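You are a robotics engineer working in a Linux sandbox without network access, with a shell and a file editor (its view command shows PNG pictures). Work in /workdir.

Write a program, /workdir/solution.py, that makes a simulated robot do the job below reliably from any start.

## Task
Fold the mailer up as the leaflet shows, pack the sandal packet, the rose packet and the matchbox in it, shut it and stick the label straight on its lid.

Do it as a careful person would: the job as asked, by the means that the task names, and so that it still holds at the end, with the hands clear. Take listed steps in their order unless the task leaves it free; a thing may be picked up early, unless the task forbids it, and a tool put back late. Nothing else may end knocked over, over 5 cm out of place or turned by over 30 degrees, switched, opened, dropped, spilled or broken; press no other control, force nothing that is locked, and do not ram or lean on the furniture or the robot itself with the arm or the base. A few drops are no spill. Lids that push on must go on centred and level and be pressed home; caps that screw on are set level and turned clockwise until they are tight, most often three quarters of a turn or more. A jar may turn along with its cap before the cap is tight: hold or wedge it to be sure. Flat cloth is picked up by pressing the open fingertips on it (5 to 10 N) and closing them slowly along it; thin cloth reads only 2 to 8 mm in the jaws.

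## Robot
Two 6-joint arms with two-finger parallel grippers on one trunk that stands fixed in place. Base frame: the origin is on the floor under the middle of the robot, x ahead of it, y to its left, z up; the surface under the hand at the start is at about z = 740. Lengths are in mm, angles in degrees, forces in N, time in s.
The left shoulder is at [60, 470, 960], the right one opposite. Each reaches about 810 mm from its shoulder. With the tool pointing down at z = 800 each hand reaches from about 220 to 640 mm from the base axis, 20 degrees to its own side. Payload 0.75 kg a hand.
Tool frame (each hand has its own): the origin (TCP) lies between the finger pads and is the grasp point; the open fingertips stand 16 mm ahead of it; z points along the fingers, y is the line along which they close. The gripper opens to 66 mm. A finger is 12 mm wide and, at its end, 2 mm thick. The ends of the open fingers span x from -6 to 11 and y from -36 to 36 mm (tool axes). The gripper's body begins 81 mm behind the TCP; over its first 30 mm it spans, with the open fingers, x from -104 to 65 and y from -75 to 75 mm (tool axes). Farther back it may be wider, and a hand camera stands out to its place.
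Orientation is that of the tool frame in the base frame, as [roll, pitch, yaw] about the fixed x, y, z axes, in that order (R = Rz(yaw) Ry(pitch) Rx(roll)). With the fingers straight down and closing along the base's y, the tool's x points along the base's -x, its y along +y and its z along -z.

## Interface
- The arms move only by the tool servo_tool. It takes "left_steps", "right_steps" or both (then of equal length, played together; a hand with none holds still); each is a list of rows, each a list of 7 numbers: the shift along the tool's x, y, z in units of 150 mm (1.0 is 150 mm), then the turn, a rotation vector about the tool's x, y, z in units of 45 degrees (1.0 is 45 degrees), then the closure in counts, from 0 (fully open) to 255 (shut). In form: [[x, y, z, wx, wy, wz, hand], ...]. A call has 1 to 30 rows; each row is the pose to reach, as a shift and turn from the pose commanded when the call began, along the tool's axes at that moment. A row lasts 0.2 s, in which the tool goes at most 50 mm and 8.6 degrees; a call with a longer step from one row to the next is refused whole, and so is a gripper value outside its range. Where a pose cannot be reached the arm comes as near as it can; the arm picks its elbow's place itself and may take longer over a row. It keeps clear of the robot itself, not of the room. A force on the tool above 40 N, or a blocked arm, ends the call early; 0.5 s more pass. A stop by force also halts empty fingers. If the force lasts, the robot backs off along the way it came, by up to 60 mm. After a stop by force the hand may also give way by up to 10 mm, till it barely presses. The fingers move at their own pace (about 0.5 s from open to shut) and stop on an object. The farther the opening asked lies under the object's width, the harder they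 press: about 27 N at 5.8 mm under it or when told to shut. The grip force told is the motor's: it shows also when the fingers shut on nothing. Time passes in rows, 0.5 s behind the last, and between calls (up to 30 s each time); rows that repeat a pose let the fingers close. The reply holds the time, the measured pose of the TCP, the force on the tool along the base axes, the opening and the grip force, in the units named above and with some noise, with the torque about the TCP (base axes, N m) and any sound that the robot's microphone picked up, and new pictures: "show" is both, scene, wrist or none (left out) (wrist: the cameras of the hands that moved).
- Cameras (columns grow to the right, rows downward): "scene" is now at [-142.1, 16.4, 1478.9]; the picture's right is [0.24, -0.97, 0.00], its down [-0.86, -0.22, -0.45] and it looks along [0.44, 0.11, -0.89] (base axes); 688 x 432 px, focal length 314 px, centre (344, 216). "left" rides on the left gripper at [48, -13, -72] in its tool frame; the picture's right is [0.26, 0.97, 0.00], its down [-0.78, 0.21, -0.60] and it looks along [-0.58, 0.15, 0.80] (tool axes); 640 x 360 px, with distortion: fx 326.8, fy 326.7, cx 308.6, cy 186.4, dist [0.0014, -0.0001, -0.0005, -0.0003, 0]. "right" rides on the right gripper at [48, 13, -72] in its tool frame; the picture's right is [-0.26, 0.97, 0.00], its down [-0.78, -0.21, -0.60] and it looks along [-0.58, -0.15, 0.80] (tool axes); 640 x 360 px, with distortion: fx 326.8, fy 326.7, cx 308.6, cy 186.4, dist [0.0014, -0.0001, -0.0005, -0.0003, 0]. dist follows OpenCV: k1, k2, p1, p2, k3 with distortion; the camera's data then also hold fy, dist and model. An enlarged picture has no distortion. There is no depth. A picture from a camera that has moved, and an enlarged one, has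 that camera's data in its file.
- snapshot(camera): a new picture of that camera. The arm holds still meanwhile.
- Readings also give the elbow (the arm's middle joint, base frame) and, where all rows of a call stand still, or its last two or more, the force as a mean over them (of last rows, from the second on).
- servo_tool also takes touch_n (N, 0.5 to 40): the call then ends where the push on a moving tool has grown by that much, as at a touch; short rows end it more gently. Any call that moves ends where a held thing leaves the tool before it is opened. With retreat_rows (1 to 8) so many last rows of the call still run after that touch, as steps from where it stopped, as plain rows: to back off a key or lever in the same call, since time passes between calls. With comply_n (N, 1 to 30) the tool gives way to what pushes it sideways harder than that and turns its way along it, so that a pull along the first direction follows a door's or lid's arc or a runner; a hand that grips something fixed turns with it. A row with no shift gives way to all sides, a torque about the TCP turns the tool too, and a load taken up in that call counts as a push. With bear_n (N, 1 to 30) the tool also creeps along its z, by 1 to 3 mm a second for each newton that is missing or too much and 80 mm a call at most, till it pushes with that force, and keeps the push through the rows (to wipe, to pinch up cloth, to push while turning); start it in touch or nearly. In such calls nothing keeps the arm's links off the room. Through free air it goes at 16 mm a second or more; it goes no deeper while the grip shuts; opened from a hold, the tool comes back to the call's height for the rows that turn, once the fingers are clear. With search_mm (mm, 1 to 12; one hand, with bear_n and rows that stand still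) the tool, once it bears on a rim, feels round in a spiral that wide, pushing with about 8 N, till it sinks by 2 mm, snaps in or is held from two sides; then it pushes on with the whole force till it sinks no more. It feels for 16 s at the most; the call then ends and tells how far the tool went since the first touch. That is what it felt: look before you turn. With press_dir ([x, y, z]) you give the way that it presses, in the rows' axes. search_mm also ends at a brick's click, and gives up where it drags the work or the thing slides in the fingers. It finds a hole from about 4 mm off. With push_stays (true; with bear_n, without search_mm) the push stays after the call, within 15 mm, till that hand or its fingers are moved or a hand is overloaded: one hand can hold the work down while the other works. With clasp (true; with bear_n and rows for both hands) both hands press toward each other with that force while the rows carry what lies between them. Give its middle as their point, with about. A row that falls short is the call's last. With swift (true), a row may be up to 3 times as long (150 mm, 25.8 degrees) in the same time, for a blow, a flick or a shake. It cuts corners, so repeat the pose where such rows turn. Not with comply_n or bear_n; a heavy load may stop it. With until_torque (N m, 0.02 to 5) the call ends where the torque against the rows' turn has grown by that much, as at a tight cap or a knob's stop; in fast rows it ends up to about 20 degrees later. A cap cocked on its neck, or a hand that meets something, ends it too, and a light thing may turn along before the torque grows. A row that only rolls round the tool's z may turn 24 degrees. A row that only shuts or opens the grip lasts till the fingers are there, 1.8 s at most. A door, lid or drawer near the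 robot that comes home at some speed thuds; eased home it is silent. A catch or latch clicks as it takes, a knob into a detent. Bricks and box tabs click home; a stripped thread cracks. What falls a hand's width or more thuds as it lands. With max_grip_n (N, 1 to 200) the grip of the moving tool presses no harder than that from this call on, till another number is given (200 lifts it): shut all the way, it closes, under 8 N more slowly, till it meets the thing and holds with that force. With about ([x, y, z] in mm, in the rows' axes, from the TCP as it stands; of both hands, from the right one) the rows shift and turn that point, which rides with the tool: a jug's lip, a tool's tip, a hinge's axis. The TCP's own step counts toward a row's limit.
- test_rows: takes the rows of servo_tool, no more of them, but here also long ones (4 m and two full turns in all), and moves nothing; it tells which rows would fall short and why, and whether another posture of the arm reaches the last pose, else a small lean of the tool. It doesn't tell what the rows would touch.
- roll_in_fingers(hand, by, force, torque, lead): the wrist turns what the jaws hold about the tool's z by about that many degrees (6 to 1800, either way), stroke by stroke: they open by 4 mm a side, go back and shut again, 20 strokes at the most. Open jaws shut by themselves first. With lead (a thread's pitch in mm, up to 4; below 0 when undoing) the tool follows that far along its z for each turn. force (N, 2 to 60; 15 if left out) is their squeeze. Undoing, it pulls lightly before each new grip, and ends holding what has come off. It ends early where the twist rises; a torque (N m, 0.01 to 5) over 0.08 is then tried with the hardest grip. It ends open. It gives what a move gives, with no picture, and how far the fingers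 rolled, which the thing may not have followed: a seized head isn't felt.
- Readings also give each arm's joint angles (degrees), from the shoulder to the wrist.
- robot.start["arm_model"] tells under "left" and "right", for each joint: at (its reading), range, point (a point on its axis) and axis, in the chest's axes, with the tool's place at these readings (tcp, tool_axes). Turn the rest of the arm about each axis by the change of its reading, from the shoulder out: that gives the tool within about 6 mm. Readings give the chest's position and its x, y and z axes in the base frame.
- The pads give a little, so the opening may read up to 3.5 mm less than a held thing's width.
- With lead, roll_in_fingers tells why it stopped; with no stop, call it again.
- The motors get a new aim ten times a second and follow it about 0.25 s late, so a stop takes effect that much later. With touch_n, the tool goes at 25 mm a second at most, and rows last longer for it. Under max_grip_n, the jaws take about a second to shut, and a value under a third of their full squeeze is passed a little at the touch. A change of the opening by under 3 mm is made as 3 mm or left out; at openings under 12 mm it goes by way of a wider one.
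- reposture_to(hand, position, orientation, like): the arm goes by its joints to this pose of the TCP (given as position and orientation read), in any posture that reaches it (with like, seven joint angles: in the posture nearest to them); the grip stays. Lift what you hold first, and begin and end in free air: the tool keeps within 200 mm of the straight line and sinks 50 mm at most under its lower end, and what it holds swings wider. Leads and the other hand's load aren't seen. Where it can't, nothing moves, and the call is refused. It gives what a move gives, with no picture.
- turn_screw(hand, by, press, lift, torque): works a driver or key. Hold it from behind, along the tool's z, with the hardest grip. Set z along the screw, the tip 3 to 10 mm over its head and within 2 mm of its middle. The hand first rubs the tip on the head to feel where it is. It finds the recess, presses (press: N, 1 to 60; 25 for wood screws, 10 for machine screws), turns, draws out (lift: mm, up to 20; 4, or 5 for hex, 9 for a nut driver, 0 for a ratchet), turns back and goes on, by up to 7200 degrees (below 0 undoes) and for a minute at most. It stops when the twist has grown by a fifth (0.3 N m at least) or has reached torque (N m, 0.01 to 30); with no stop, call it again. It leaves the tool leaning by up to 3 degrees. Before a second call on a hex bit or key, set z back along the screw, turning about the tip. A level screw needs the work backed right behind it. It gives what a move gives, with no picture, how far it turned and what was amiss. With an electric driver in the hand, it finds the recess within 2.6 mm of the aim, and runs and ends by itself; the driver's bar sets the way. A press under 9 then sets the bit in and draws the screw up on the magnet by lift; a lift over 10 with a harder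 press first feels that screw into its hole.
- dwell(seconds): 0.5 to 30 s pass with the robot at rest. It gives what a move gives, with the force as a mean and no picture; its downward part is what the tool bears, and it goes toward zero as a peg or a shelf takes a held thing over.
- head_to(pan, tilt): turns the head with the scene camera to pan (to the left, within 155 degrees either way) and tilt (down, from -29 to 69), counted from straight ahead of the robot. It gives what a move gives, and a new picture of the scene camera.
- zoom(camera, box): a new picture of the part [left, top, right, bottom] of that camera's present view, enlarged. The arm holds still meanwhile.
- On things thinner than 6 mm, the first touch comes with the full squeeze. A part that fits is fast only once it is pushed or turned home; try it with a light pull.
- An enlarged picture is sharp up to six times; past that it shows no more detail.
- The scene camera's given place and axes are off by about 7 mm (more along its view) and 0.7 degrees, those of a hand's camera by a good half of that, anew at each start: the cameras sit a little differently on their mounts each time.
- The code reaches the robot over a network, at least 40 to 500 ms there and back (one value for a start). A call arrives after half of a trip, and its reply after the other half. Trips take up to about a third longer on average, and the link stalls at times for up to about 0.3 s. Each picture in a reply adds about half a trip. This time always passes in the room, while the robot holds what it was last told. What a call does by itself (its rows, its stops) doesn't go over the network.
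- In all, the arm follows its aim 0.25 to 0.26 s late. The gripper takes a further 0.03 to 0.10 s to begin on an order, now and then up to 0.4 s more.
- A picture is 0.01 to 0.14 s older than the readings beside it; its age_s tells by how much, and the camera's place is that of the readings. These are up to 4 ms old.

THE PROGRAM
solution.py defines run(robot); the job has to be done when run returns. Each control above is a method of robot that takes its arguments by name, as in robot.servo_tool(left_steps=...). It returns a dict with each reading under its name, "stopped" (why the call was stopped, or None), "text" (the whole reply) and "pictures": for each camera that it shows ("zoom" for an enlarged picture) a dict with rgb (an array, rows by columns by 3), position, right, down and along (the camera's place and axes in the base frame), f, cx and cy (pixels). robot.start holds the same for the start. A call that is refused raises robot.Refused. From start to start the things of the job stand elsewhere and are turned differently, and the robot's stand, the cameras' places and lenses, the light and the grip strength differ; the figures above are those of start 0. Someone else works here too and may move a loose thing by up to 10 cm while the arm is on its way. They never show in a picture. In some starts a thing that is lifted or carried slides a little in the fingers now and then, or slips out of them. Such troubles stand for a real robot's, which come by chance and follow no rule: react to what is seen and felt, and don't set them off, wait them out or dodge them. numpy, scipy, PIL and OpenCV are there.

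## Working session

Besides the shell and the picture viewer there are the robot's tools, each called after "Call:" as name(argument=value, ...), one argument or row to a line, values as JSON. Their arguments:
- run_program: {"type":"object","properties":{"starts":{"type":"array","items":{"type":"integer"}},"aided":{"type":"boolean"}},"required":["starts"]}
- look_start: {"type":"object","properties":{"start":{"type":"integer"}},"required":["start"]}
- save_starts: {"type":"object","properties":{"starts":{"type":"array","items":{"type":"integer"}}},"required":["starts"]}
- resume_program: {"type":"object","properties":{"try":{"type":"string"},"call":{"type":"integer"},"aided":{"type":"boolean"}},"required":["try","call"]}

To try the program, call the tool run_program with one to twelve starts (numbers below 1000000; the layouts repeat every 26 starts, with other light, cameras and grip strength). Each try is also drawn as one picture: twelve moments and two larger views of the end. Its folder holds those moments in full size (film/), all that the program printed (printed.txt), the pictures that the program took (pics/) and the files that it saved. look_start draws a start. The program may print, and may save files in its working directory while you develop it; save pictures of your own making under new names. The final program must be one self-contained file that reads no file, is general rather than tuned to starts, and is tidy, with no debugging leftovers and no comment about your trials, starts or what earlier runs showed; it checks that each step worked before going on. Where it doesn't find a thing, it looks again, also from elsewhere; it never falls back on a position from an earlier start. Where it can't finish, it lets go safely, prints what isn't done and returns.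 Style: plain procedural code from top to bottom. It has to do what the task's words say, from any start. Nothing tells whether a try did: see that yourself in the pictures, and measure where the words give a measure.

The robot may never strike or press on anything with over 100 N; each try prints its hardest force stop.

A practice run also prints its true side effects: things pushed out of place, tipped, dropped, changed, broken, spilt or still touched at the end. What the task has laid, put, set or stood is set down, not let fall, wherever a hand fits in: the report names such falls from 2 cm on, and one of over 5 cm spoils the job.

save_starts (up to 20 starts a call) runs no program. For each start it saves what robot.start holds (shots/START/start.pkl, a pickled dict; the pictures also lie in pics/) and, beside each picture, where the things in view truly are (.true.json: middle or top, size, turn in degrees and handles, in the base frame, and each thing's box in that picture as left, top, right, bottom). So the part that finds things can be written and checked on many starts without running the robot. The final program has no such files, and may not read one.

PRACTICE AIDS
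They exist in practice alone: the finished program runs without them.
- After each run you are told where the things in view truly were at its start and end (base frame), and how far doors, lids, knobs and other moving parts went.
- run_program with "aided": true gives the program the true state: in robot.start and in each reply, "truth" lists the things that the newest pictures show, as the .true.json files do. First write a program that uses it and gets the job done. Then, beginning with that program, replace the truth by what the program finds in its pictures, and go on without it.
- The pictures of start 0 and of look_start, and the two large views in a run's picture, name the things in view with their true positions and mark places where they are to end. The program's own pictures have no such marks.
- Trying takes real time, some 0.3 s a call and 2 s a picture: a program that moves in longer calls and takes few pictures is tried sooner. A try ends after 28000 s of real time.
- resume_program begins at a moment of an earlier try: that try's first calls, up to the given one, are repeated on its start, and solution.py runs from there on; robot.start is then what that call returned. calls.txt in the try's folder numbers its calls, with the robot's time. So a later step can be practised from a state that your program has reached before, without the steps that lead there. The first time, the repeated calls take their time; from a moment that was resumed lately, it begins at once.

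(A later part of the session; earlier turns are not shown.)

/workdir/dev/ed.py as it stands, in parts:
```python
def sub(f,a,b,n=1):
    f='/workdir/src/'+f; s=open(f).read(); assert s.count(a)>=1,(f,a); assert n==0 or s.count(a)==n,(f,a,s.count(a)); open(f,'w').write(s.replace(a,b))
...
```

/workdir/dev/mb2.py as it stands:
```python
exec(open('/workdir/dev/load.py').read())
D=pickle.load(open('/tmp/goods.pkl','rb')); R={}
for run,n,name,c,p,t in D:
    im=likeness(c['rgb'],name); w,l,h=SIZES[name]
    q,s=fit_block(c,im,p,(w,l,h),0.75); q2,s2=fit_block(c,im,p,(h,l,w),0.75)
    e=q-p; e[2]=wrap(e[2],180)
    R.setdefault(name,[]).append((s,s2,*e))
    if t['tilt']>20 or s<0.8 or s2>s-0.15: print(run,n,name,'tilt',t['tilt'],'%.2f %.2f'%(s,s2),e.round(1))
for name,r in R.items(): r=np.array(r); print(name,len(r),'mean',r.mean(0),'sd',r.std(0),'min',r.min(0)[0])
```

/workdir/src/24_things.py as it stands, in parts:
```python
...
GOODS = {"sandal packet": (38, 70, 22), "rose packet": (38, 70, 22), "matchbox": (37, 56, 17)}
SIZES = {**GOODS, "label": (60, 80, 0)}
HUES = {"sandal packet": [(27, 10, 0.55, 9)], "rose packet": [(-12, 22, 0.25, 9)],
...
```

```bash
cd /workdir && grep -h "packed?" runs/074_start*/notes.txt | cut -c1-200 | head -50; grep -h "hover" runs/074_start*/notes.txt | cut -c1-120 | head -90
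```

```text
[371]   packed? sandal packet 1.36 {'sand': [-43.0, 5.0, 13.0, 0, 0], 'rose': [222.0, 230.0, 11.0, 39, 0], 'matc': [271.0, 152.0, 8.0, 31, 0]}
[387]   packed? rose packet 1.01 {'sand': [-43.0, 5.0, 13.0, 0, 0], 'rose': [47.0, 3.0, 13.0, 0, 0], 'matc': [272.0, 151.0, 8.0, 31, 0]}
[393]   packed? matchbox 0.21 {'sand': [-43.0, 5.0, 13.0, 0, 0], 'rose': [47.0, 3.0, 13.0, 0, 0], 'matc': [268.0, 95.0, 8.0, 32, 0]}
[410]   packed? matchbox 1.5 {'sand': [-45.0, 6.0, 13.0, -2, 0], 'rose': [51.0, 3.0, 13.0, 2, 0], 'matc': [3.0, 1.0, 10.0, 0, 0]}
[328]   packed? sandal packet 1.36 {'sand': [-41.0, 7.0, 13.0, -2, 0], 'rose': [219.0, 90.0, 11.0, 65, 0], 'matc': [239.0, 183.0, 8.0, 29, 0]}
[344]   packed? rose packet 1.01 {'sand': [-41.0, 7.0, 13.0, -2, 0], 'rose': [45.0, 2.0, 13.0, -1, 0], 'matc': [239.0, 183.0, 8.0, 29, 0]}
[359]   packed? matchbox 1.42 {'sand': [-42.0, 7.0, 13.0, -1, 0], 'rose': [56.0, 3.0, 13.0, 2, 0], 'matc': [8.0, 6.0, 10.0, 0, 0]}
[280]   packed? sandal packet 0.07 {'sand': [261.0, 11.0, 11.0, 29, 0], 'rose': [265.0, 187.0, 11.0, -73, 0], 'matc': [219.0, 79.0, 8.0, -60, 0]}
[295]   packed? sandal packet 1.23 {'sand': [-44.0, 1.0, 13.0, 1, 0], 'rose': [266.0, 186.0, 11.0, -73, 0], 'matc': [221.0, 77.0, 8.0, -60, 0]}
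[310]   packed? rose packet 1.03 {'sand': [-45.0, 1.0, 13.0, 0, 0], 'rose': [45.0, 3.0, 13.0, 0, 0], 'matc': [221.0, 76.0, 8.0, -61, 0]}
[325]   packed? matchbox 1.4 {'sand': [-46.0, 1.0, 13.0, 1, 0], 'rose': [48.0, 3.0, 13.0, 3, 0], 'matc': [1.0, 8.0, 10.0, 1, 0]}
[342]   packed? sandal packet 1.12 {'sand': [-40.0, 2.0, 13.0, 1, 0], 'rose': [280.0, 235.0, 11.0, 30, 0], 'matc': [264.0, 155.0, 8.0, 68, 0]}
[358]   packed? rose packet 1.03 {'sand': [-41.0, 2.0, 13.0, 1, 0], 'rose': [46.0, 2.0, 13.0, 1, 0], 'matc': [263.0, 154.0, 8.0, 68, 0]}
[374]   packed? matchbox 1.3 {'sand': [-43.0, 3.0, 13.0, -2, 0], 'rose': [55.0, 3.0, 13.0, 6, 0], 'matc': [6.0, -1.0, 10.0, 1, 0]}
[313]   packed? sandal packet 1.34 {'sand': [-43.0, 5.0, 13.0, 0, 0], 'rose': [266.0, 244.0, 11.0, 0, 0], 'matc': [236.0, 139.0, 8.0, 0, 0]}
[328]   packed? rose packet 0.99 {'sand': [-43.0, 5.0, 13.0, 0, 0], 'rose': [46.0, 3.0, 13.0, -1, 0], 'matc': [236.0, 139.0, 8.0, 0, 0]}
[343]   packed? matchbox 1.59 {'sand': [-45.0, 6.0, 13.0, -1, 0], 'rose': [52.0, 3.0, 13.0, 3, 0], 'matc': [4.0, 5.0, 10.0, 0, 0]}
[300]   packed? sandal packet 1.46 {'sand': [-39.0, 9.0, 13.0, 0, 0], 'rose': [218.0, 298.0, 11.0, -79, 0], 'matc': [219.0, 171.0, 8.0, 31, 0]}
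[316]   packed? rose packet 0.0 {'sand': [-39.0, 9.0, 13.0, 0, 0], 'rose': [231.0, 70.0, 11.0, 31, 0], 'matc': [219.0, 171.0, 8.0, 31, 0]}
[331]   packed? rose packet 1.0 {'sand': [-39.0, 9.0, 13.0, -1, 0], 'rose': [47.0, 3.0, 13.0, -1, 0], 'matc': [221.0, 169.0, 8.0, 30, 0]}
[346]   packed? matchbox 1.5 {'sand': [-41.0, 9.0, 13.0, 0, 0], 'rose': [53.0, 4.0, 13.0, 2, 0], 'matc': [7.0, 4.0, 10.0, 1, 0]}
[282]   packed? sandal packet 0.33 {'sand': [248.0, 348.0, 11.0, 59, 0], 'rose': [286.0, 218.0, 11.0, -37, 0], 'matc': [263.0, 93.0, 8.0, -7, 0]}
[299]   packed? sandal packet 0.32 {'sand': [185.0, 100.0, 11.0, 32, 0], 'rose': [286.0, 218.0, 11.0, -37, 0], 'matc': [263.0, 93.0, 8.0, -7, 0]}
[314]   packed? sandal packet 1.35 {'sand': [-43.0, 2.0, 13.0, 0, 0], 'rose': [286.0, 218.0, 11.0, -37, 0], 'matc': [263.0, 93.0, 8.0, -7, 0]}
[329]   packed? rose packet 1.04 {'sand': [-43.0, 2.0, 13.0, 0, 0], 'rose': [47.0, 6.0, 13.0, 1, 0], 'matc': [263.0, 93.0, 8.0, -7, 0]}
[344]   packed? matchbox 1.57 {'sand': [-44.0, 3.0, 13.0, 0, 0], 'rose': [52.0, 8.0, 13.0, 4, 0], 'matc': [5.0, 6.0, 10.0, 1, 0]}
[293]   packed? sandal packet 1.16 {'sand': [-42.0, -3.0, 13.0, -1, 0], 'rose': [246.0, 246.0, 11.0, -25, 0], 'matc': [158.0, 220.0, 8.0, -58, 0]}
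[308]   packed? rose packet 1.06 {'sand': [-42.0, -3.0, 13.0, -1, 0], 'rose': [46.0, 6.0, 13.0, -1, 0], 'matc': [158.0, 220.0, 8.0, -58, 0]}
[323]   packed? matchbox 0.14 {'sand': [-42.0, -3.0, 13.0, -1, 0], 'rose': [46.0, 6.0, 13.0, -1, 0], 'matc': [231.0, 81.0, 8.0, 29, 0]}
[338]   packed? matchbox 1.3 {'sand': [-43.0, -2.0, 13.0, 0, 0], 'rose': [52.0, 6.0, 13.0, 4, 0], 'matc': [6.0, 0.0, 10.0, 1, 0]}
[317]   packed? sandal packet 1.25 {'sand': [-42.0, 8.0, 13.0, 0, 0], 'rose': [191.0, 227.0, 11.0, 0, 0], 'matc': [249.0, 176.0, 8.0, 76, 0]}
[332]   packed? rose packet 1.08 {'sand': [-42.0, 8.0, 13.0, 0, 0], 'rose': [42.0, 8.0, 13.0, 0, 0], 'matc': [249.0, 176.0, 8.0, 76, 0]}
[342]   packed? matchbox 0.12 {'sand': [-42.0, 8.0, 13.0, 0, 0], 'rose': [42.0, 8.0, 13.0, 0, 0], 'matc': [248.0, 173.0, 18.0, 75, 90]}
[348]   packed? matchbox 0.12 {'sand': [-42.0, 8.0, 13.0, 0, 0], 'rose': [42.0, 8.0, 13.0, 0, 0], 'matc': [248.0, 173.0, 18.0, 75, 90]}
[354]   packed? matchbox 0.12 {'sand': [-42.0, 8.0, 13.0, 0, 0], 'rose': [42.0, 8.0, 13.0, 0, 0], 'matc': [248.0, 173.0, 18.0, 75, 90]}
[360]   packed? matchbox 0.12 {'sand': [-42.0, 8.0, 13.0, 0, 0], 'rose': [42.0, 8.0, 13.0, 0, 0], 'matc': [248.0, 173.0, 18.0, 75, 90]}
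[366]   packed? matchbox 0.12 {'sand': [-42.0, 8.0, 13.0, 0, 0], 'rose': [42.0, 8.0, 13.0, 0, 0], 'matc': [248.0, 173.0, 18.0, 75, 90]}
[372]   packed? matchbox 0.12 {'sand': [-42.0, 8.0, 13.0, 0, 0], 'rose': [42.0, 8.0, 13.0, 0, 0], 'matc': [248.0, 173.0, 18.0, 75, 90]}
[366]   packed? sandal packet 1.48 {'sand': [-43.0, 2.0, 13.0, -1, 0], 'rose': [269.0, 265.0, 11.0, 29, 0], 'matc': [182.0, 265.0, 8.0, -3, 0]}
[382]   packed? rose packet 1.02 {'sand': [-43.0, 2.0, 13.0, -1, 0], 'rose': [46.0, 3.0, 13.0, -1, 0], 'matc': [182.0, 265.0, 8.0, -3, 0]}
[397]   packed? matchbox 1.55 {'sand': [-45.0, 3.0, 13.0, -1, 0], 'rose': [51.0, 3.0, 13.0, 0, 0], 'matc': [3.0, 4.0, 10.0, 1, 0]}
[306]   packed? sandal packet 1.35 {'sand': [-41.0, 5.0, 13.0, 1, 0], 'rose': [280.0, 251.0, 11.0, -89, 0], 'matc': [204.0, 216.0, 8.0, 3, 0]}
[322]   packed? rose packet 0.99 {'sand': [-41.0, 5.0, 13.0, 1, 0], 'rose': [46.0, 2.0, 13.0, 0, 0], 'matc': [204.0, 216.0, 8.0, 3, 0]}
[337]   packed? matchbox 1.38 {'sand': [-43.0, 5.0, 13.0, 0, 0], 'rose': [53.0, 2.0, 13.0, 4, 0], 'matc': [6.0, 9.0, 10.0, 2, 0]}
[36]   hover sandal packet [0.89] [0.9 0.9 0.7]
[74]   hover matchbox [0.78] [-0.6 -0.2 -0.1]
[358]   hover sandal packet [0.91] [ 1.2 -1.3  1.2]
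[374]   hover rose packet [0.91] [ 1.3 -0.9  0.7]
[390]   hover matchbox [0.0] None
[398]   hover matchbox [0.88] [ 0.9 -0.6  0.4]
[477]   hover label (1, 35, 0) [0.99] [-2.1  1.6 -0.1]
[36]   hover sandal packet [0.99] [-0.3 -1.2  0.4]
[49]   hover matchbox [0.86] [-2.1 -2.9  0.2]
[316]   hover sandal packet [0.56] [ 2.5 -3.1  0.8]
[331]   hover rose packet [0.5] [ 0.7 -3.   0.4]
[347]   hover matchbox [0.53] [-0.  -3.1  2.2]
[425]   hover label (0, 55, 0) [0.65] [4.  0.2 0.6]
[36]   hover sandal packet [0.94] [ 0.2 -1.6  0.2]
[268]   hover sandal packet [0.81] [ 2.5 -2.   2.6]
[283]   hover sandal packet [0.95] [ 2.3 -0.8  0.1]
[298]   hover rose packet [0.97] [ 1.6  0.3 -0.3]
[313]   hover matchbox [0.75] [ 1.1 -0.5 -3.3]
[391]   hover label (0, 35, 0) [0.96] [-0.9 -2.   0.3]
[36]   hover rose packet [0.78] [-2.3 -2.4  1.9]
[330]   hover sandal packet [0.76] [-3.9 -0.6  1. ]
[345]   hover rose packet [0.84] [-3.5 -3.8  1. ]
[361]   hover matchbox [0.8] [-3.7 -2.6  1. ]
[36]   hover rose packet [0.63] [-2.  -1.3  2.3]
[48]   hover matchbox [0.84] [-1.  -1.2  2.5]
[301]   hover sandal packet [0.59] [ 0.4 -3.7 -0.6]
[316]   hover rose packet [0.59] [ 0.4 -2.4  0.8]
[331]   hover matchbox [0.5] [-1.  -2.3  1.1]
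[410]   hover label (1, 35, 0) [0.99] [1.8 1.4 0.5]
[36]   hover sandal packet [0.89] [-0.9 -0.9 -0.1]
[48]   hover matchbox [0.83] [-1.5  0.1  1. ]
[288]   hover sandal packet [0.83] [-0.4 -1.9 -0.6]
[303]   hover rose packet [0.53] [-1.2 -2.  -2.7]
[319]   hover rose packet [0.83] [ 1.1 -0.7  0.4]
[334]   hover matchbox [0.74] [ 0.3 -1.8  1.1]
[413]   hover label (1, 35, 0) [0.96] [-0.5  1.3  0.9]
[36]   hover sandal packet [0.87] [-0.4  0.7  0.6]
[279]   hover sandal packet [0.0] None
[287]   hover sandal packet [0.88] [-0.6 -3.  -3. ]
[302]   hover sandal packet [0.89] [ 1.1 -0.3  0.8]
[317]   hover rose packet [0.98] [ 0.6 -1.3 -0.4]
[332]   hover matchbox [0.98] [ 0.1 -0.9  1. ]
[410]   hover label (1, 35, 0) [0.96] [0.8 1.3 0.8]
[36]   hover sandal packet [0.99] [-0.8 -0.3  0.6]
[281]   hover sandal packet [1.0] [1.3 0.6 0.3]
[296]   hover rose packet [0.98] [ 0.7  0.4 -0.1]
[311]   hover matchbox [0.97] [ 0.6  1.  -2.6]
[326]   hover matchbox [1.0] [0.5 1.8 0.1]
[405]   hover label (1, 35, 0) [0.94] [-3.4  0.9  0.2]
[36]   hover sandal packet [0.0] None
[36]   hover sandal packet [0.97] [ 2.6  3.9 -0.8]
[49]   hover rose packet [1.0] [ 3.1  1.  -0.2]
[304]   hover sandal packet [1.0] [ 4.5  2.  -0.9]
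[320]   hover rose packet [0.97] [3.  3.1 0.8]
[335]   hover matchbox [0.97] [3.9 1.8 1. ]
[345]   hover matchbox [0.42] None
[351]   hover matchbox [0.42] None
[357]   hover matchbox [0.42] None
[363]   hover matchbox [0.42] None
[369]   hover matchbox [0.42] None
[36]   hover rose packet [0.78] [-0.6 -1.5  0.8]
[49]   hover sandal packet [0.74] [ 0.7 -1.5  1.5]
[69]   hover matchbox [0.63] [-0.3  0.2 -3. ]
[354]   hover sandal packet [0.91] [-0.6 -1.5  1.2]
[369]   hover rose packet [0.89] [-0.5 -1.8  1.1]
[385]   hover matchbox [0.95] [-0.4 -1.2  1. ]
[464]   hover label (1, 35, 0) [0.92] [-1.1  1.9  0.9]
[36]   hover rose packet [0.81] [ 0.4 -1.8  0.4]
[48]   hover matchbox [0.8] [-0.5 -1.2  2.4]
[294]   hover sandal packet [0.75] [ 0.8 -0.9  0.2]
[309]   hover rose packet [0.91] [ 0.  -1.4  0.6]
[325]   hover matchbox [0.71] [-0.7 -1.7  0.9]
[403]   hover label (1, 40, -5) [0.99] [-1.8  0.4 -0.2]
```

```bash
cd /workdir && cat src/30_fold.py
```

```text
# ---------------------------------------------------------------- folding the tray

TRAY = vec(358, -12, -90)


def press(hand, x, y, R, opening, force, height=CARD):
    """Set the fingertips on the flat card and press it to the table."""
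    pose = tip_at(at(x, y, height + corner_drop(R) + abs(R[2, 1]) * (opening / 2 + 1)), R)
    swing(hand, shifted(pose, UP * 85), opening, max_grip_n=200)
    move(hand, [shifted(pose, UP * 10)], rest=2)
    move(hand, [pose, (*pose, -UP * force)], step=4, rest=1)


def press_floor(hand, x, y, towards, opening, force):
    press(hand, x, y, leaning(towards, np.cross(towards, UP), UP - vec(*towards) * (1, 1, 0)), opening, force)


def let_go(hand):
    pose = aim_of(hand)
    move(hand, [pose, shifted(pose, UP * 8)], step=4)
    move(hand, [shifted(pose, UP * 85)])


def pry(hand, edge, out, length, mount, start, top, force):
    """Bend a flap up with one hand: one fingertip presses the card down just inside the crease, the other pinches
    the flap's edge towards it, and the hand tilts about the first."""
    out = vec(*out)
    pivot = at(*edge, CARD) - way(*out) * (length + 3.5)
    upright, axis, down = leaning(UP, out, mount), np.cross(way(*out), UP), -UP * 13
    width = length * cos(start) + 3.5

    def pose(tilt, opening, height=0.0):
        return tip_at(pivot + UP * height, turn(axis * tilt) @ upright, -way(*out), opening)

    wide = width + 5
    swing(hand, pose(0, wide, 70), wide, max_grip_n=200)
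    move(hand, [pose(2, wide, 10)], rest=2)
    move(hand, [pose(2, wide), (*pose(2, wide), down)], step=4, rest=2)
    on_card = tip_of(hand, -way(*out))[2]
    move(hand, [(*pose(-1.6, wide), down), (*pose(-5, wide, wide * sin(3.4)), down)], step=3, rest=2)
    level = atan2(tip_of(hand, way(*out))[2] - on_card, wide)
    move(hand, [(*pose(level, wide), down), (*pose(level + 0.2, wide), down)], step=3, rest=1)
    move(hand, [(*pose(level + 0.2, width), down)], opening=width - 8, rest=6, max_grip_n=force)
    pinched = opening_of(hand)
    move(hand, [(*pose(tilt, pinched), down) for tilt in np.linspace(level + 4, top, 5)], step=4)
    note("pry", level, width, pinched, opening_of(hand), S["reply"][hand + "_grasp_force"]); peek(hand)
    wait(3)
    move(hand, [pose(top, pinched, 1)], step=8, opening=pinched + 1, max_grip_n=200)
    move(hand, [pose(top, pinched + 5, 3)], opening=pinched + 5, rest=1)
    move(hand, [pose(top * 0.6, pinched + 5, 6), pose(0, pinched + 5, 16), pose(0, pinched + 5, 70)], step=12)


def pry_front_wall():
    start = max(0, S["angles"]["front"])
    pry("left", (-35, -99), (0, -1, 0), 48, (1, 0, 0), start, *((20, 7) if start < 4 else (28, 9)))
    look({"front": (start + 8, 10)})


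def front_wall_grasp(floor, wall, lean=31):
    """The left hand's pose for holding the front wall, with the floor rolled up about the back crease by an angle
    and the wall pointing at another angle, counted from the lid's way upward."""
    crease = vec(-35, 51 - 102 * cos(floor), 102 * sin(floor) + CARD / 2)
    along = vec(0, cos(wall), sin(wall))
    R = leaning(along - vec(tan(lean), 0, 0), (0, sin(wall), -cos(wall)), (-1, 0, 0))
    return tip_at(at(*(crease + along * 24)), R)


def raise_front_wall():
    """With the floor held down, lift the front wall's edge on a finger pad till it stands, and take hold of it."""
    R, inward = leaning((-0.6, -0.05, 1), (0, 1, 0), (-1, 0, 0)), way(0, 1, 0)

    def pose(angle, back=0):
        return tip_at(at(-33, -51.75 - 48 * cos(angle) - back, max(48 * sin(angle) - 12, 1 + corner_drop(R))), R, -inward, 66)

    start = S["angles"]["front"]
    swing("left", shifted(pose(start, 7), UP * 70), 66, max_grip_n=200)
    move("left", [shifted(pose(start, 7), UP * 10), pose(start, 7)], step=10, rest=1)
    move("left", [pose(start)] + [(*pose(a), inward * 2.5) for a in np.linspace(start, 85, 13)], step=5, rest=1)
    peek("left")
    p, R = front_wall_grasp(0, 95)
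    play({"left": [(joints_for("left", p + inward * o / 2, R), counts(o), np.zeros(3))
                   for o in (66, 60, 50, 40, 30, 20, 10, 0, 0, 0)]})
    peek("left")


def crease_back_wall():
    """With the lid held flat, roll the floor over it by the front wall, and back again."""
    def pose(floor, push):
        return (*front_wall_grasp(floor, 95 - floor / 4, 31 + floor / 14),
                way(0, cos(floor), -sin(floor)) * push + way(0, sin(floor), cos(floor)) * push * min(1, floor / 80))

    press("right", 62, 178, leaning((0.6, -0.05, 1), (1, 0, 0), (0, 1, 0)), 0, 14)
    move("left", [pose(floor, 2) for floor in np.linspace(7, 123, 18)], step=10, rest=1)
    peek("left")
    wait(8)
    move("left", [pose(floor, 0) for floor in np.linspace(115, 72, 5)], step=10, rest=1)
    let_go("right")
    park("right")
    move("left", [pose(floor, 0) for floor in np.linspace(65, 0, 8)], step=10, rest=1)
    S["angles"].update(front=85, back=62)


def crease_front_wall():
    """With the floor held down, push the front wall well past upright with the nearer finger."""
    R, inward = leaning((-0.6, 0, 1), (0, 1, 0), (-1, 0, 0)), way(0, 1, 0)

    def pose(angle, push=0):
        return (*tip_at(at(-35, -52 - 34 * cos(angle), 34 * sin(angle)), R, -inward, 40), way(0, sin(angle), cos(angle)) * push)

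    move("left", [aim_of("left")], opening=40, rest=2)
    move("left", [pose(a, (a - 80) / 14) for a in np.linspace(85, 130, 6)], step=6, rest=1)
    peek("left")
    wait(8)
    move("left", [pose(a) for a in np.linspace(115, 55, 4)] + [shifted(pose(55), way(-30, 0, 70))], step=10)
    S["angles"]["front"] = 76


def crease_walls():
    before, flat = dict(S["angles"]), S["angles"]["back"] < 50
    press_floor("right", *((45, 22, (0.7, 0, 1), 36) if flat else (45, 16, (0.7, 0.03, 1), 24)), 14)
    raise_front_wall()
    if flat:
        let_go("right")
        crease_back_wall()
        press_floor("right", 45, 16, (0.7, 0.03, 1), 24, 14)
    crease_front_wall()
    let_go("right")
    park(*HANDS)
    S["angles"] = before
    look({"front": (76, 15), "back": (62, 15)})


def fold_ear(hand, wall):
    """Sweep an ear in with a fingertip, far past square, so that it springs back to about square."""
    s = -SIDE[hand]
    end, opening, lean, last = (1, 50, 0, 40) if wall == "back" else (-1, 0, 0.12, 36)
    R = leaning((0.5 * s, lean, 1), (0, 1, 0), (-s, 0, 0))

    def pose(x, y, z=17):
        return tip_at(at(s * x, end * y, z), R, way(0, end, 0), opening)

    arc = [(121, 56), (114, 41), (103, 31), (89, 28), (77, 29), (68, last - 6), (63, last)]
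    swing(hand, pose(160, 78, 75), opening, max_grip_n=200)
    move(hand, [pose(146, 78, 35), pose(138, 78, 20), pose(123, 78)], step=12)
    move(hand, [pose(*p) for p in arc], step=8, rest=2)
    peek(hand)
    wait(8)
    move(hand, [pose(*p) for p in arc[-2:1:-1]] + [pose(130, 28, 30), pose(160, 28, 85)], step=12)


def open_ears(hand):
    return [wall for wall in ("back", "front") if S["angles"][f"{hand} {wall} ear"] < 72]


def fold_ears(hand):
    s, walls = -SIDE[hand], open_ears(hand)
    press_floor(other(hand), -120 * s, -8, (-0.15 * s, -0.05, 1), 60, 12)
    for wall in walls:
        fold_ear(hand, wall)
    let_go(other(hand))
    look({**{f"{hand} {wall} ear": (86, 15) for wall in walls}, **{wall: (S["angles"][wall], 6) for wall in ("front", "back")}})


def pry_side(hand):
    s, start = -SIDE[hand], np.clip(side_fold(hand) - 1.5, 0, 12)
    pry(hand, (185 * s, -22), (s, 0, 0), 49, (0, -1, 0), start, 28.5 - start * 0.6, 8)
    look({hand + " top": (2, 4), hand + " inner": (9, 8)})


def raise_side(hand):
    """Lift the side's pried end on a finger pad and push its outer wall up against the ears."""
    s = -SIDE[hand]
    R, inward = leaning((0.45 * s, -0.2, 1), (1, 0, 0), (0, 1, 0)), way(-s, 0, 0)

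    def pose(x, z):
        return tip_at(at(s * x, -24, z + corner_drop(R)), R, -inward, 66)

    press(other(hand), -28 * s, -6, leaning((-0.35 * s, -0.1, 1), (0, 1, 0), (-s, 0, 0)), 40, 14)
    swing(hand, pose(198, 70), 66, max_grip_n=200)
    move(hand, [pose(198, 10), pose(196, 0), (*pose(194, 0), -UP * 3)], step=6, rest=1)
    peek(hand)
    path = [(186, 0), (180, 3), (172, 14), (160, 30), (145, 44), (128, 50), (108, 46), (95, 40), (84, 38)]
    move(hand, [(*pose(x, z), inward * 1.5) for x, z in path], step=6, rest=1)
    peek(hand)
    wait(5)
    move(hand, [pose(110, 40), pose(135, 45), pose(145, 100)], step=12)
    let_go(other(hand))
    look({hand + " outer": (50, 20), hand + " top": (2, 4), hand + " inner": (12, 5), **{wall: (S["angles"][wall], 4) for wall in ("front", "back")}})


def release(hand, opening, away):
    """Ease off, open, and take the hand that way."""
    pose = aim_of(hand)
    move(hand, [pose], step=4, rest=1)
    move(hand, [pose], opening=opening, rest=2, max_grip_n=200)
    move(hand, [shifted(pose, away)], step=15)


def pinch_front_wall(hand):
    """Take the front wall by its faces and stand it up."""
    s = -SIDE[hand]
    R = leaning((0.15 * s, -cos(87), 1), (0, 1, 0), (s, 0, 0))

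    def pose(angle, z=20):
        return tip_at(at(25 * s, -51 - 30 * cos(angle), z), R)

    start = S["angles"]["front"]
    swing(hand, pose(start, 95), 34, max_grip_n=200)
    move(hand, [pose(start, 60), pose(start)], step=10, rest=1)
    move(hand, [pose(88)], opening=0, rest=5, max_grip_n=15)
    move(hand, [(*pose(88), -UP * 6)], step=4, rest=1)


def draw_back_wall(hand):
    """Draw the back wall up by one fingertip on its ear's top edge, till the other fingertip comes down on the front ear.
    The nearer together the fingers are, the further the wall comes. Tells whether it is then seen to stand upright."""
    s, start, goal = -SIDE[hand], S["angles"]["back"], 87.0

    def contact(wall, angle):
        end, t = (1, 0.25) if wall == "back" else (-1, 0.6)
        return folded(f"{hand} {wall} ear", {**S["angles"], wall: angle}, (s * (105.5 + 24.8 * t), end * (96 - 14 * t), CARD / 2))

    span = contact("back", 87) - contact("front", 87)
    R = leaning(np.cross((1, 0, 0), unit(span)) + (0.3 * s, 0, 0), span, (-s, 0, 0))

    def opening():
        return np.linalg.norm(span) - 3 - 1.5 * (goal - 87)

    def pose(back, push, lift=0.0):
        spot = contact("back", back) - (s * np.interp(back, (start, 87), (1, 3)), 1.5, 0)
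        strut = unit(vec(spot[0], 51, 0) - spot)
        return (*tip_at(at(*spot) + UP * lift, R, way(0, 1, 0), opening()),
                way(*strut) * push - way(0, 1, 0) * min(push, (back - start) / 14))

    swing(hand, shifted(pose(start, 0), way(s * 30, -15, 50)), opening(), max_grip_n=200)
    move(hand, [pose(start - 3, 0, 10)], step=10, rest=2)
    trim(hand, 1)
    move(hand, [pose(start - 3, 0), (*pose(start - 3, 0)[:2], -UP * 5)], step=3, rest=1)
    legs = np.linspace(start, goal - 1, 10)[1:].reshape(3, 3)
    for _ in range(4):
        for leg in legs:
            peek(hand)
            trim(hand, 1)
            move(hand, [pose(angle, 5) for angle in leg], step=3)
        move(hand, [(*pose(goal, 0)[:2], way(0, -1.5, -8))], step=3, rest=2)
        peek(hand)
        reached = glance({"front": (87, 2), "back": (86, 8), hand + " outer": (S["angles"][hand + " outer"], 10)}, {"back": 72})[1]["back"]
        if 84.5 < reached < 90.3 or reached < 72:
            break
        move(hand, [pose(angle, 5) for angle in (goal - 4, goal - 8, goal - 12)], step=3)
        goal = np.clip(goal + np.clip(87 - reached, -5, 6), 79, 97)
        move(hand, [pose(goal - 12, 5)], step=3, opening=opening(), rest=2)
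        legs = [goal - vec(9, 5, 1)]
    return 84.5 < reached < 90.3


def stand_walls(hand):
    """Get the front and back walls upright, held by that hand alone. Tells whether they stand; if not, it lets go."""
    helper, before = other(hand), dict(S["angles"])
    pinch_front_wall(helper)
    S["box"] = glance({"front": (87, 3), "back": (before["back"], 3)})[0]
    drawn = draw_back_wall(hand)
    release(helper, 24, way(0, -15, 80))
    move(helper, [shifted(aim_of(helper), way(-SIDE[helper] * 130, 0, 10))], step=30, rest=1)
    S["box"], seen = glance({"front": (86, 6), "back": (86, 6), hand + " outer": (before[hand + " outer"], 10)}, {"back": 72})
    if drawn and min(seen["front"], seen["back"]) > 83.5:
        S["angles"].update(front=87, back=86)
        return True
    let_go(hand)
    look({name: (before[name], 5) for name in PANELS if name in ("front", "back") or "ear" in name or "outer" in name})
    return False


def side_grasp(hand, height):
    return tip_at(at(-SIDE[hand] * 83.3, -3, height), leaning((0, -0.22, 1), (1, 0, 0), (0, -1, 0)))


def hold_side(hand):
    """Keep the tray in place by a side that is locked."""
    swing(hand, side_grasp(hand, 85), 30, max_grip_n=200)
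    move(hand, [side_grasp(hand, 60), side_grasp(hand, 20)], step=12, rest=1)
    move(hand, [side_grasp(hand, 20)], opening=0, rest=5, max_grip_n=15)
    move(hand, [(*side_grasp(hand, 20), -UP * 8)], step=4, rest=1)


def side_fold(hand):
    return S["angles"][hand + " top"] + S["angles"][hand + " inner"]


def side_is_in(hand):
    return S["angles"][hand + " outer"] > 80 and side_fold(hand) > 155


def roll_side(hand):
    """Roll the side's inner wall over the ears with one finger while the other backs the outer wall. The finger starts
    near the creases, so that the outer of the two gives first. Tells whether the fingers got down on both sides of the wall."""
    s = -SIDE[hand]
    R, inward = side_grasp(hand, 0)[1], way(-s, 0, 0)

    def row(outer, fold, away=0.0):
        top = min(0.7 * fold, 88)
        reach = max(np.interp(outer, (40, 72), (35, 16)), np.interp(fold, (50, 120, 155, 180), (16, 35, 35, 26)))
        creases = {hand + " outer": outer, hand + " top": top, hand + " inner": fold - top}
        tip, under = folded(hand + " inner", creases, [(s * (138.7 + reach), -3, z) for z in (0, 1)])
        opening = min(46, np.interp(fold, (110, 145), (97, 88.5)) - s * tip[0]) if fold > 85 else 46 - away
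        return (joints_for(hand, *tip_at(at(*tip) - inward * away, R, inward, opening)), counts(opening),
                way(*(under - tip)) * 60 / (reach + 4) * np.clip((outer - low - 10) / 30, 0, 1))

    low, fold = np.clip(S["angles"][hand + " outer"] - 20, 0, 25), np.clip(side_fold(hand) + 5, 20, 80)
    start = forward(hand, row(low, fold, 24)[0] + S["offset"][hand])
    swing(hand, shifted(start, UP * 60), 22, max_grip_n=200)
    move(hand, [start], step=12)
    play({hand: [row(low, fold, away) for away in (18, 12, 6)] + [row(o, fold) for o in np.linspace(low, 72, 14)]})
    peek(hand)
    play({hand: [row(o, f) for o, f in np.linspace((74, fold + 5), (86, max(60, fold + 10)), 7)]})
    peek(hand)
    for folds in (np.arange(max(65, fold + 15), 121, 4.5), np.r_[np.linspace(124, 180, 14), 180]):
        stopped = play({hand: [row(86 + max(0, f - 120) / 15, f) for f in (*folds, folds[-1])]})
        peek(hand)
        if stopped or pose_of(hand)[0][2] > aim_of(hand)[0][2] + 10:
            return False
    return True


def seat_side(hand):
    """Pinch the side's two walls lightly and slide down them, which draws the tab into its slot."""
    clicks = S["clicks"]
    move(hand, [side_grasp(hand, 23)], opening=0, rest=8, max_grip_n=3)
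    if opening_of(hand) > 7.5:
        move(hand, [side_grasp(hand, 24)], rest=5, max_grip_n=15)
    for heights, grip, push in (((21, 14), 3, 4), ((12, 6), 7, 9)):
        if S["clicks"] == clicks:
            move(hand, [(*side_grasp(hand, z), -UP * push) for z in heights], step=1, rest=2, max_grip_n=grip)
            peek(hand)


def click_side(hand):
    """Press the side's top strip down till its tab clicks home."""
    s, clicks = -SIDE[hand], S["clicks"]
    pose = tip_at(at(s * 81.5, -3, 50), leaning((-0.14 * s, -0.05, 1), (0, 1, 0), (s, 0, 0)))
    swing(hand, shifted(pose, UP * 35), 16, max_grip_n=200)
    move(hand, [shifted(pose, UP * 10)], rest=2)
    move(hand, [pose], step=4)
    for force in (8, 19):
        if S["clicks"] == clicks and tip_of(hand)[2] > TABLE + 46:
            move(hand, [(*pose, -UP * force)], step=4, rest=8)
            peek(hand)
    let_go(hand)


def lock_side(hand):
    """Close one side of the tray. Till a side is locked, the other hand must hold the front and back walls upright."""
    holder = other(hand)
    if S["locked"]:
        hold_side(holder)
    elif not stand_walls(holder):
        return
    before = dict(S["angles"])
    rolled = roll_side(hand)
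    if rolled:
        seat_side(hand)
    release(hand, max(22, opening_of(hand)), way(0, -10, 62))
    if rolled and S["clicks"] <= len(S["locked"]):
        click_side(hand)
    release(holder, 24, way(0, -12, 65)) if S["locked"] else let_go(holder)
    shut = {"front": (88, 5), "back": (88, 5), hand + " outer": (90, 8), hand + " top": (87, 15), hand + " inner": (93, 15),
            hand + " front ear": (89, 1), hand + " back ear": (89, 1)}
    S["angles"].update({name: angle for name, (angle, _) in shut.items()})
    park(*HANDS)
    S["angles"] = before
    look({**shut, **{f"{holder} {name}": (before[f"{holder} {name}"], 4) for name in ("front ear", "back ear", "outer")}})
    if side_is_in(hand):
        S["locked"].append(hand)


def shift_tray():
    """Take the tray by its right side and draw it to where it is packed and shut."""
    start, poses = S["box"], []
    hold_side("right")
    for S["box"] in np.linspace(start, TRAY, 5):
        poses.append((*side_grasp("right", 20), -UP * 2))
    move("right", poses, step=8, rest=2)
    release("right", 24, way(0, -12, 65))
    look()
```

```bash
cd /workdir && python3 - <<'E'
exec(open('/workdir/dev/ed.py').read())
sub('24_things.py','SIZES = {**GOODS, "label": (60, 80, 0)}','SIZES = {**{name: (width - 1, length - 1, height) for name, (width, length, height) in GOODS.items()}, "label": (60, 80, 0)}')
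E
cat dev/ed.py; python3 dev/mb2.py; cat dev/hp.py; sed -n 1,200p runs/074_start25/notes.txt | sed -n '/packed? rose/,$p' | cut -c1-170 | head -30
```

```text
def sub(f,a,b,n=1):
    f='/workdir/src/'+f; s=open(f).read(); assert s.count(a)>=1,(f,a); assert n==0 or s.count(a)==n,(f,a,s.count(a)); open(f,'w').write(s.replace(a,b))
def redef(f,name,new):
    import re
    f='/workdir/src/'+f; s=open(f).read(); m=re.search(r'^def %s\(.*?(?=^\S|\Z)'%name,s.replace('def %s('%name,'def %s('%name),re.S|re.M) if 0 else None
    i=s.index('\ndef %s('%name)+1; m=re.search(r'\n\n\n(?=\S)',s[i:]); j=i+m.start()+1 if m else len(s)
    open(f,'w').write(s[:i]+new.strip('\n')+'\n'+s[j:] if new.strip() else s[:i-2]+s[j:] if m else s[:i-2])
073_start10 31 rose packet tilt 0 1.00 0.93 [3.4 3.6 1.3]
073_start11 29 sandal packet tilt 3 0.80 0.35 [-3.5  0.4 -0.8]
073_start15 31 rose packet tilt 0 0.98 0.90 [1.1 3.2 0.5]
073_start15 47 sandal packet tilt 0 1.00 0.89 [1.5 2.8 0.3]
073_start6 29 sandal packet tilt 0 1.00 0.98 [0.9 1.5 0.8]
073_start9 348 sandal packet tilt 89 0.00 0.00 [0. 0. 0.]
074_start10 31 rose packet tilt 0 1.00 0.90 [3.3 3.6 1.3]
074_start11 29 sandal packet tilt 3 0.77 0.33 [-3.5  0.3 -0.9]
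074_start17 33 matchbox tilt 0 1.00 1.00 [0.7 1.1 0.6]
074_start22 29 sandal packet tilt 2 1.00 1.00 [-1.   0.  -0.8]
074_start25 33 matchbox tilt 0 1.00 0.87 [-1.8 -0.7 -0.1]
074_start25 343 matchbox tilt 90 0.79 1.00 [ 6.7 -3.7 -2.8]
074_start6 29 sandal packet tilt 0 1.00 0.98 [0.8 1.5 0.8]
sandal packet 48 mean [ 0.96  0.48 -0.35  0.85 -0.06] sd [0.15 0.21 2.25 1.84 0.68] min 0.0
rose packet 35 mean [ 1.    0.54 -0.49  1.14  0.24] sd [0.   0.2  2.03 1.59 0.74] min 0.9761904761904762
matchbox 42 mean [0.99 0.46 0.38 0.95 0.1 ] sd [0.04 0.2  2.03 1.68 0.83] min 0.7857142857142857
# hp.py RUN_START first last hand keys : fingertip, force and angles call by call
exec(open('/workdir/dev/load.py').read())
sys.path.insert(0,'/workdir/dev'); from tr import short
log=loadlog(sys.argv[1]); h=sys.argv[4]; keys=sys.argv[5].split(',') if len(sys.argv)>5 else []
for e in log:
    r=e['reply']
    if int(sys.argv[2])<=e['n']<=int(sys.argv[3]) and h+'_position' in r:
        S['reply']=r; S['box']=e['box']; S['last']=r; p,R=pose_of(h); M=rz(S['box'][2]).T; T=truth(r)
        A={short(t['name']):round(t['now']) for t in T.values() if 'now' in t}
        print(e['n'],''.join(k[0] for k in e['args'] if 'steps' in k) or e['name'],mf(p+R@TIP).round(1),'z',(M@R[:,2]).round(2),'F',(M@vec(*r[h+'_wrist_force'])).round(1),'o%.1f g%.1f'%(r[h+'_opening'],r[h+'_grasp_force']),
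              (true_box()+S['bias']-S['box']).round(1) if 'mailer' in T else '',*['%s%d'%(k,A[k]) for k in keys if k in A])
[332]   packed? rose packet 1.08 {'sand': [-42.0, 8.0, 13.0, 0, 0], 'rose': [42.0, 8.0, 13.0, 0, 0], 'matc': [249.0, 176.0, 8.0, 76, 0]}
[333] matchbox [0.73] [ 534.6 -262.   -15.3] err [ 0.6  2.  -1.3]
[335]   hover matchbox [0.97] [3.9 1.8 1. ]
[337] matchbox r tip [250.6 175.2   7.5] lag [-0.7 -0.2  0.5] F [ 3.1 -7.3  3.1] o16.6 7.2
[341] look 0.91 [359.3 -12.2 -90. ] 
[342]   packed? matchbox 0.12 {'sand': [-42.0, 8.0, 13.0, 0, 0], 'rose': [42.0, 8.0, 13.0, 0, 0], 'matc': [248.0, 173.0, 18.0, 75, 90]}
[343] matchbox [0.69] [ 539.2 -264.   -19.2] err [ 8.2 -1.  -4.2]
[345]   hover matchbox [0.42] None
[347] look 0.91 [359.3 -12.2 -90. ] 
[348]   packed? matchbox 0.12 {'sand': [-42.0, 8.0, 13.0, 0, 0], 'rose': [42.0, 8.0, 13.0, 0, 0], 'matc': [248.0, 173.0, 18.0, 75, 90]}
[349] matchbox [0.71] [ 539.1 -264.   -19.3] err [ 8.1 -1.  -4.3]
[351]   hover matchbox [0.42] None
[353] look 0.91 [359.3 -12.2 -90. ] 
[354]   packed? matchbox 0.12 {'sand': [-42.0, 8.0, 13.0, 0, 0], 'rose': [42.0, 8.0, 13.0, 0, 0], 'matc': [248.0, 173.0, 18.0, 75, 90]}
[355] matchbox [0.71] [ 539.1 -264.   -19.3] err [ 8.1 -1.  -4.3]
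[357]   hover matchbox [0.42] None
[359] look 0.91 [359.2 -12.2 -90. ] 
[360]   packed? matchbox 0.12 {'sand': [-42.0, 8.0, 13.0, 0, 0], 'rose': [42.0, 8.0, 13.0, 0, 0], 'matc': [248.0, 173.0, 18.0, 75, 90]}
[361] matchbox [0.71] [ 539.1 -264.   -19.3] err [ 8.1 -1.  -4.3]
[363]   hover matchbox [0.42] None
[365] look 0.91 [359.3 -12.2 -90. ] 
[366]   packed? matchbox 0.12 {'sand': [-42.0, 8.0, 13.0, 0, 0], 'rose': [42.0, 8.0, 13.0, 0, 0], 'matc': [248.0, 173.0, 18.0, 75, 90]}
[367] matchbox [0.71] [ 539.1 -264.   -19.3] err [ 8.1 -1.  -4.3]
[369]   hover matchbox [0.42] None
[371] look 0.91 [359.3 -12.2 -90. ] 
[372]   packed? matchbox 0.12 {'sand': [-42.0, 8.0, 13.0, 0, 0], 'rose': [42.0, 8.0, 13.0, 0, 0], 'matc': [248.0, 173.0, 18.0, 75, 90]}
[373] end [358, -15, 741] y-90 t0 wR=0
[373] FAILED the matchbox is not packed
```

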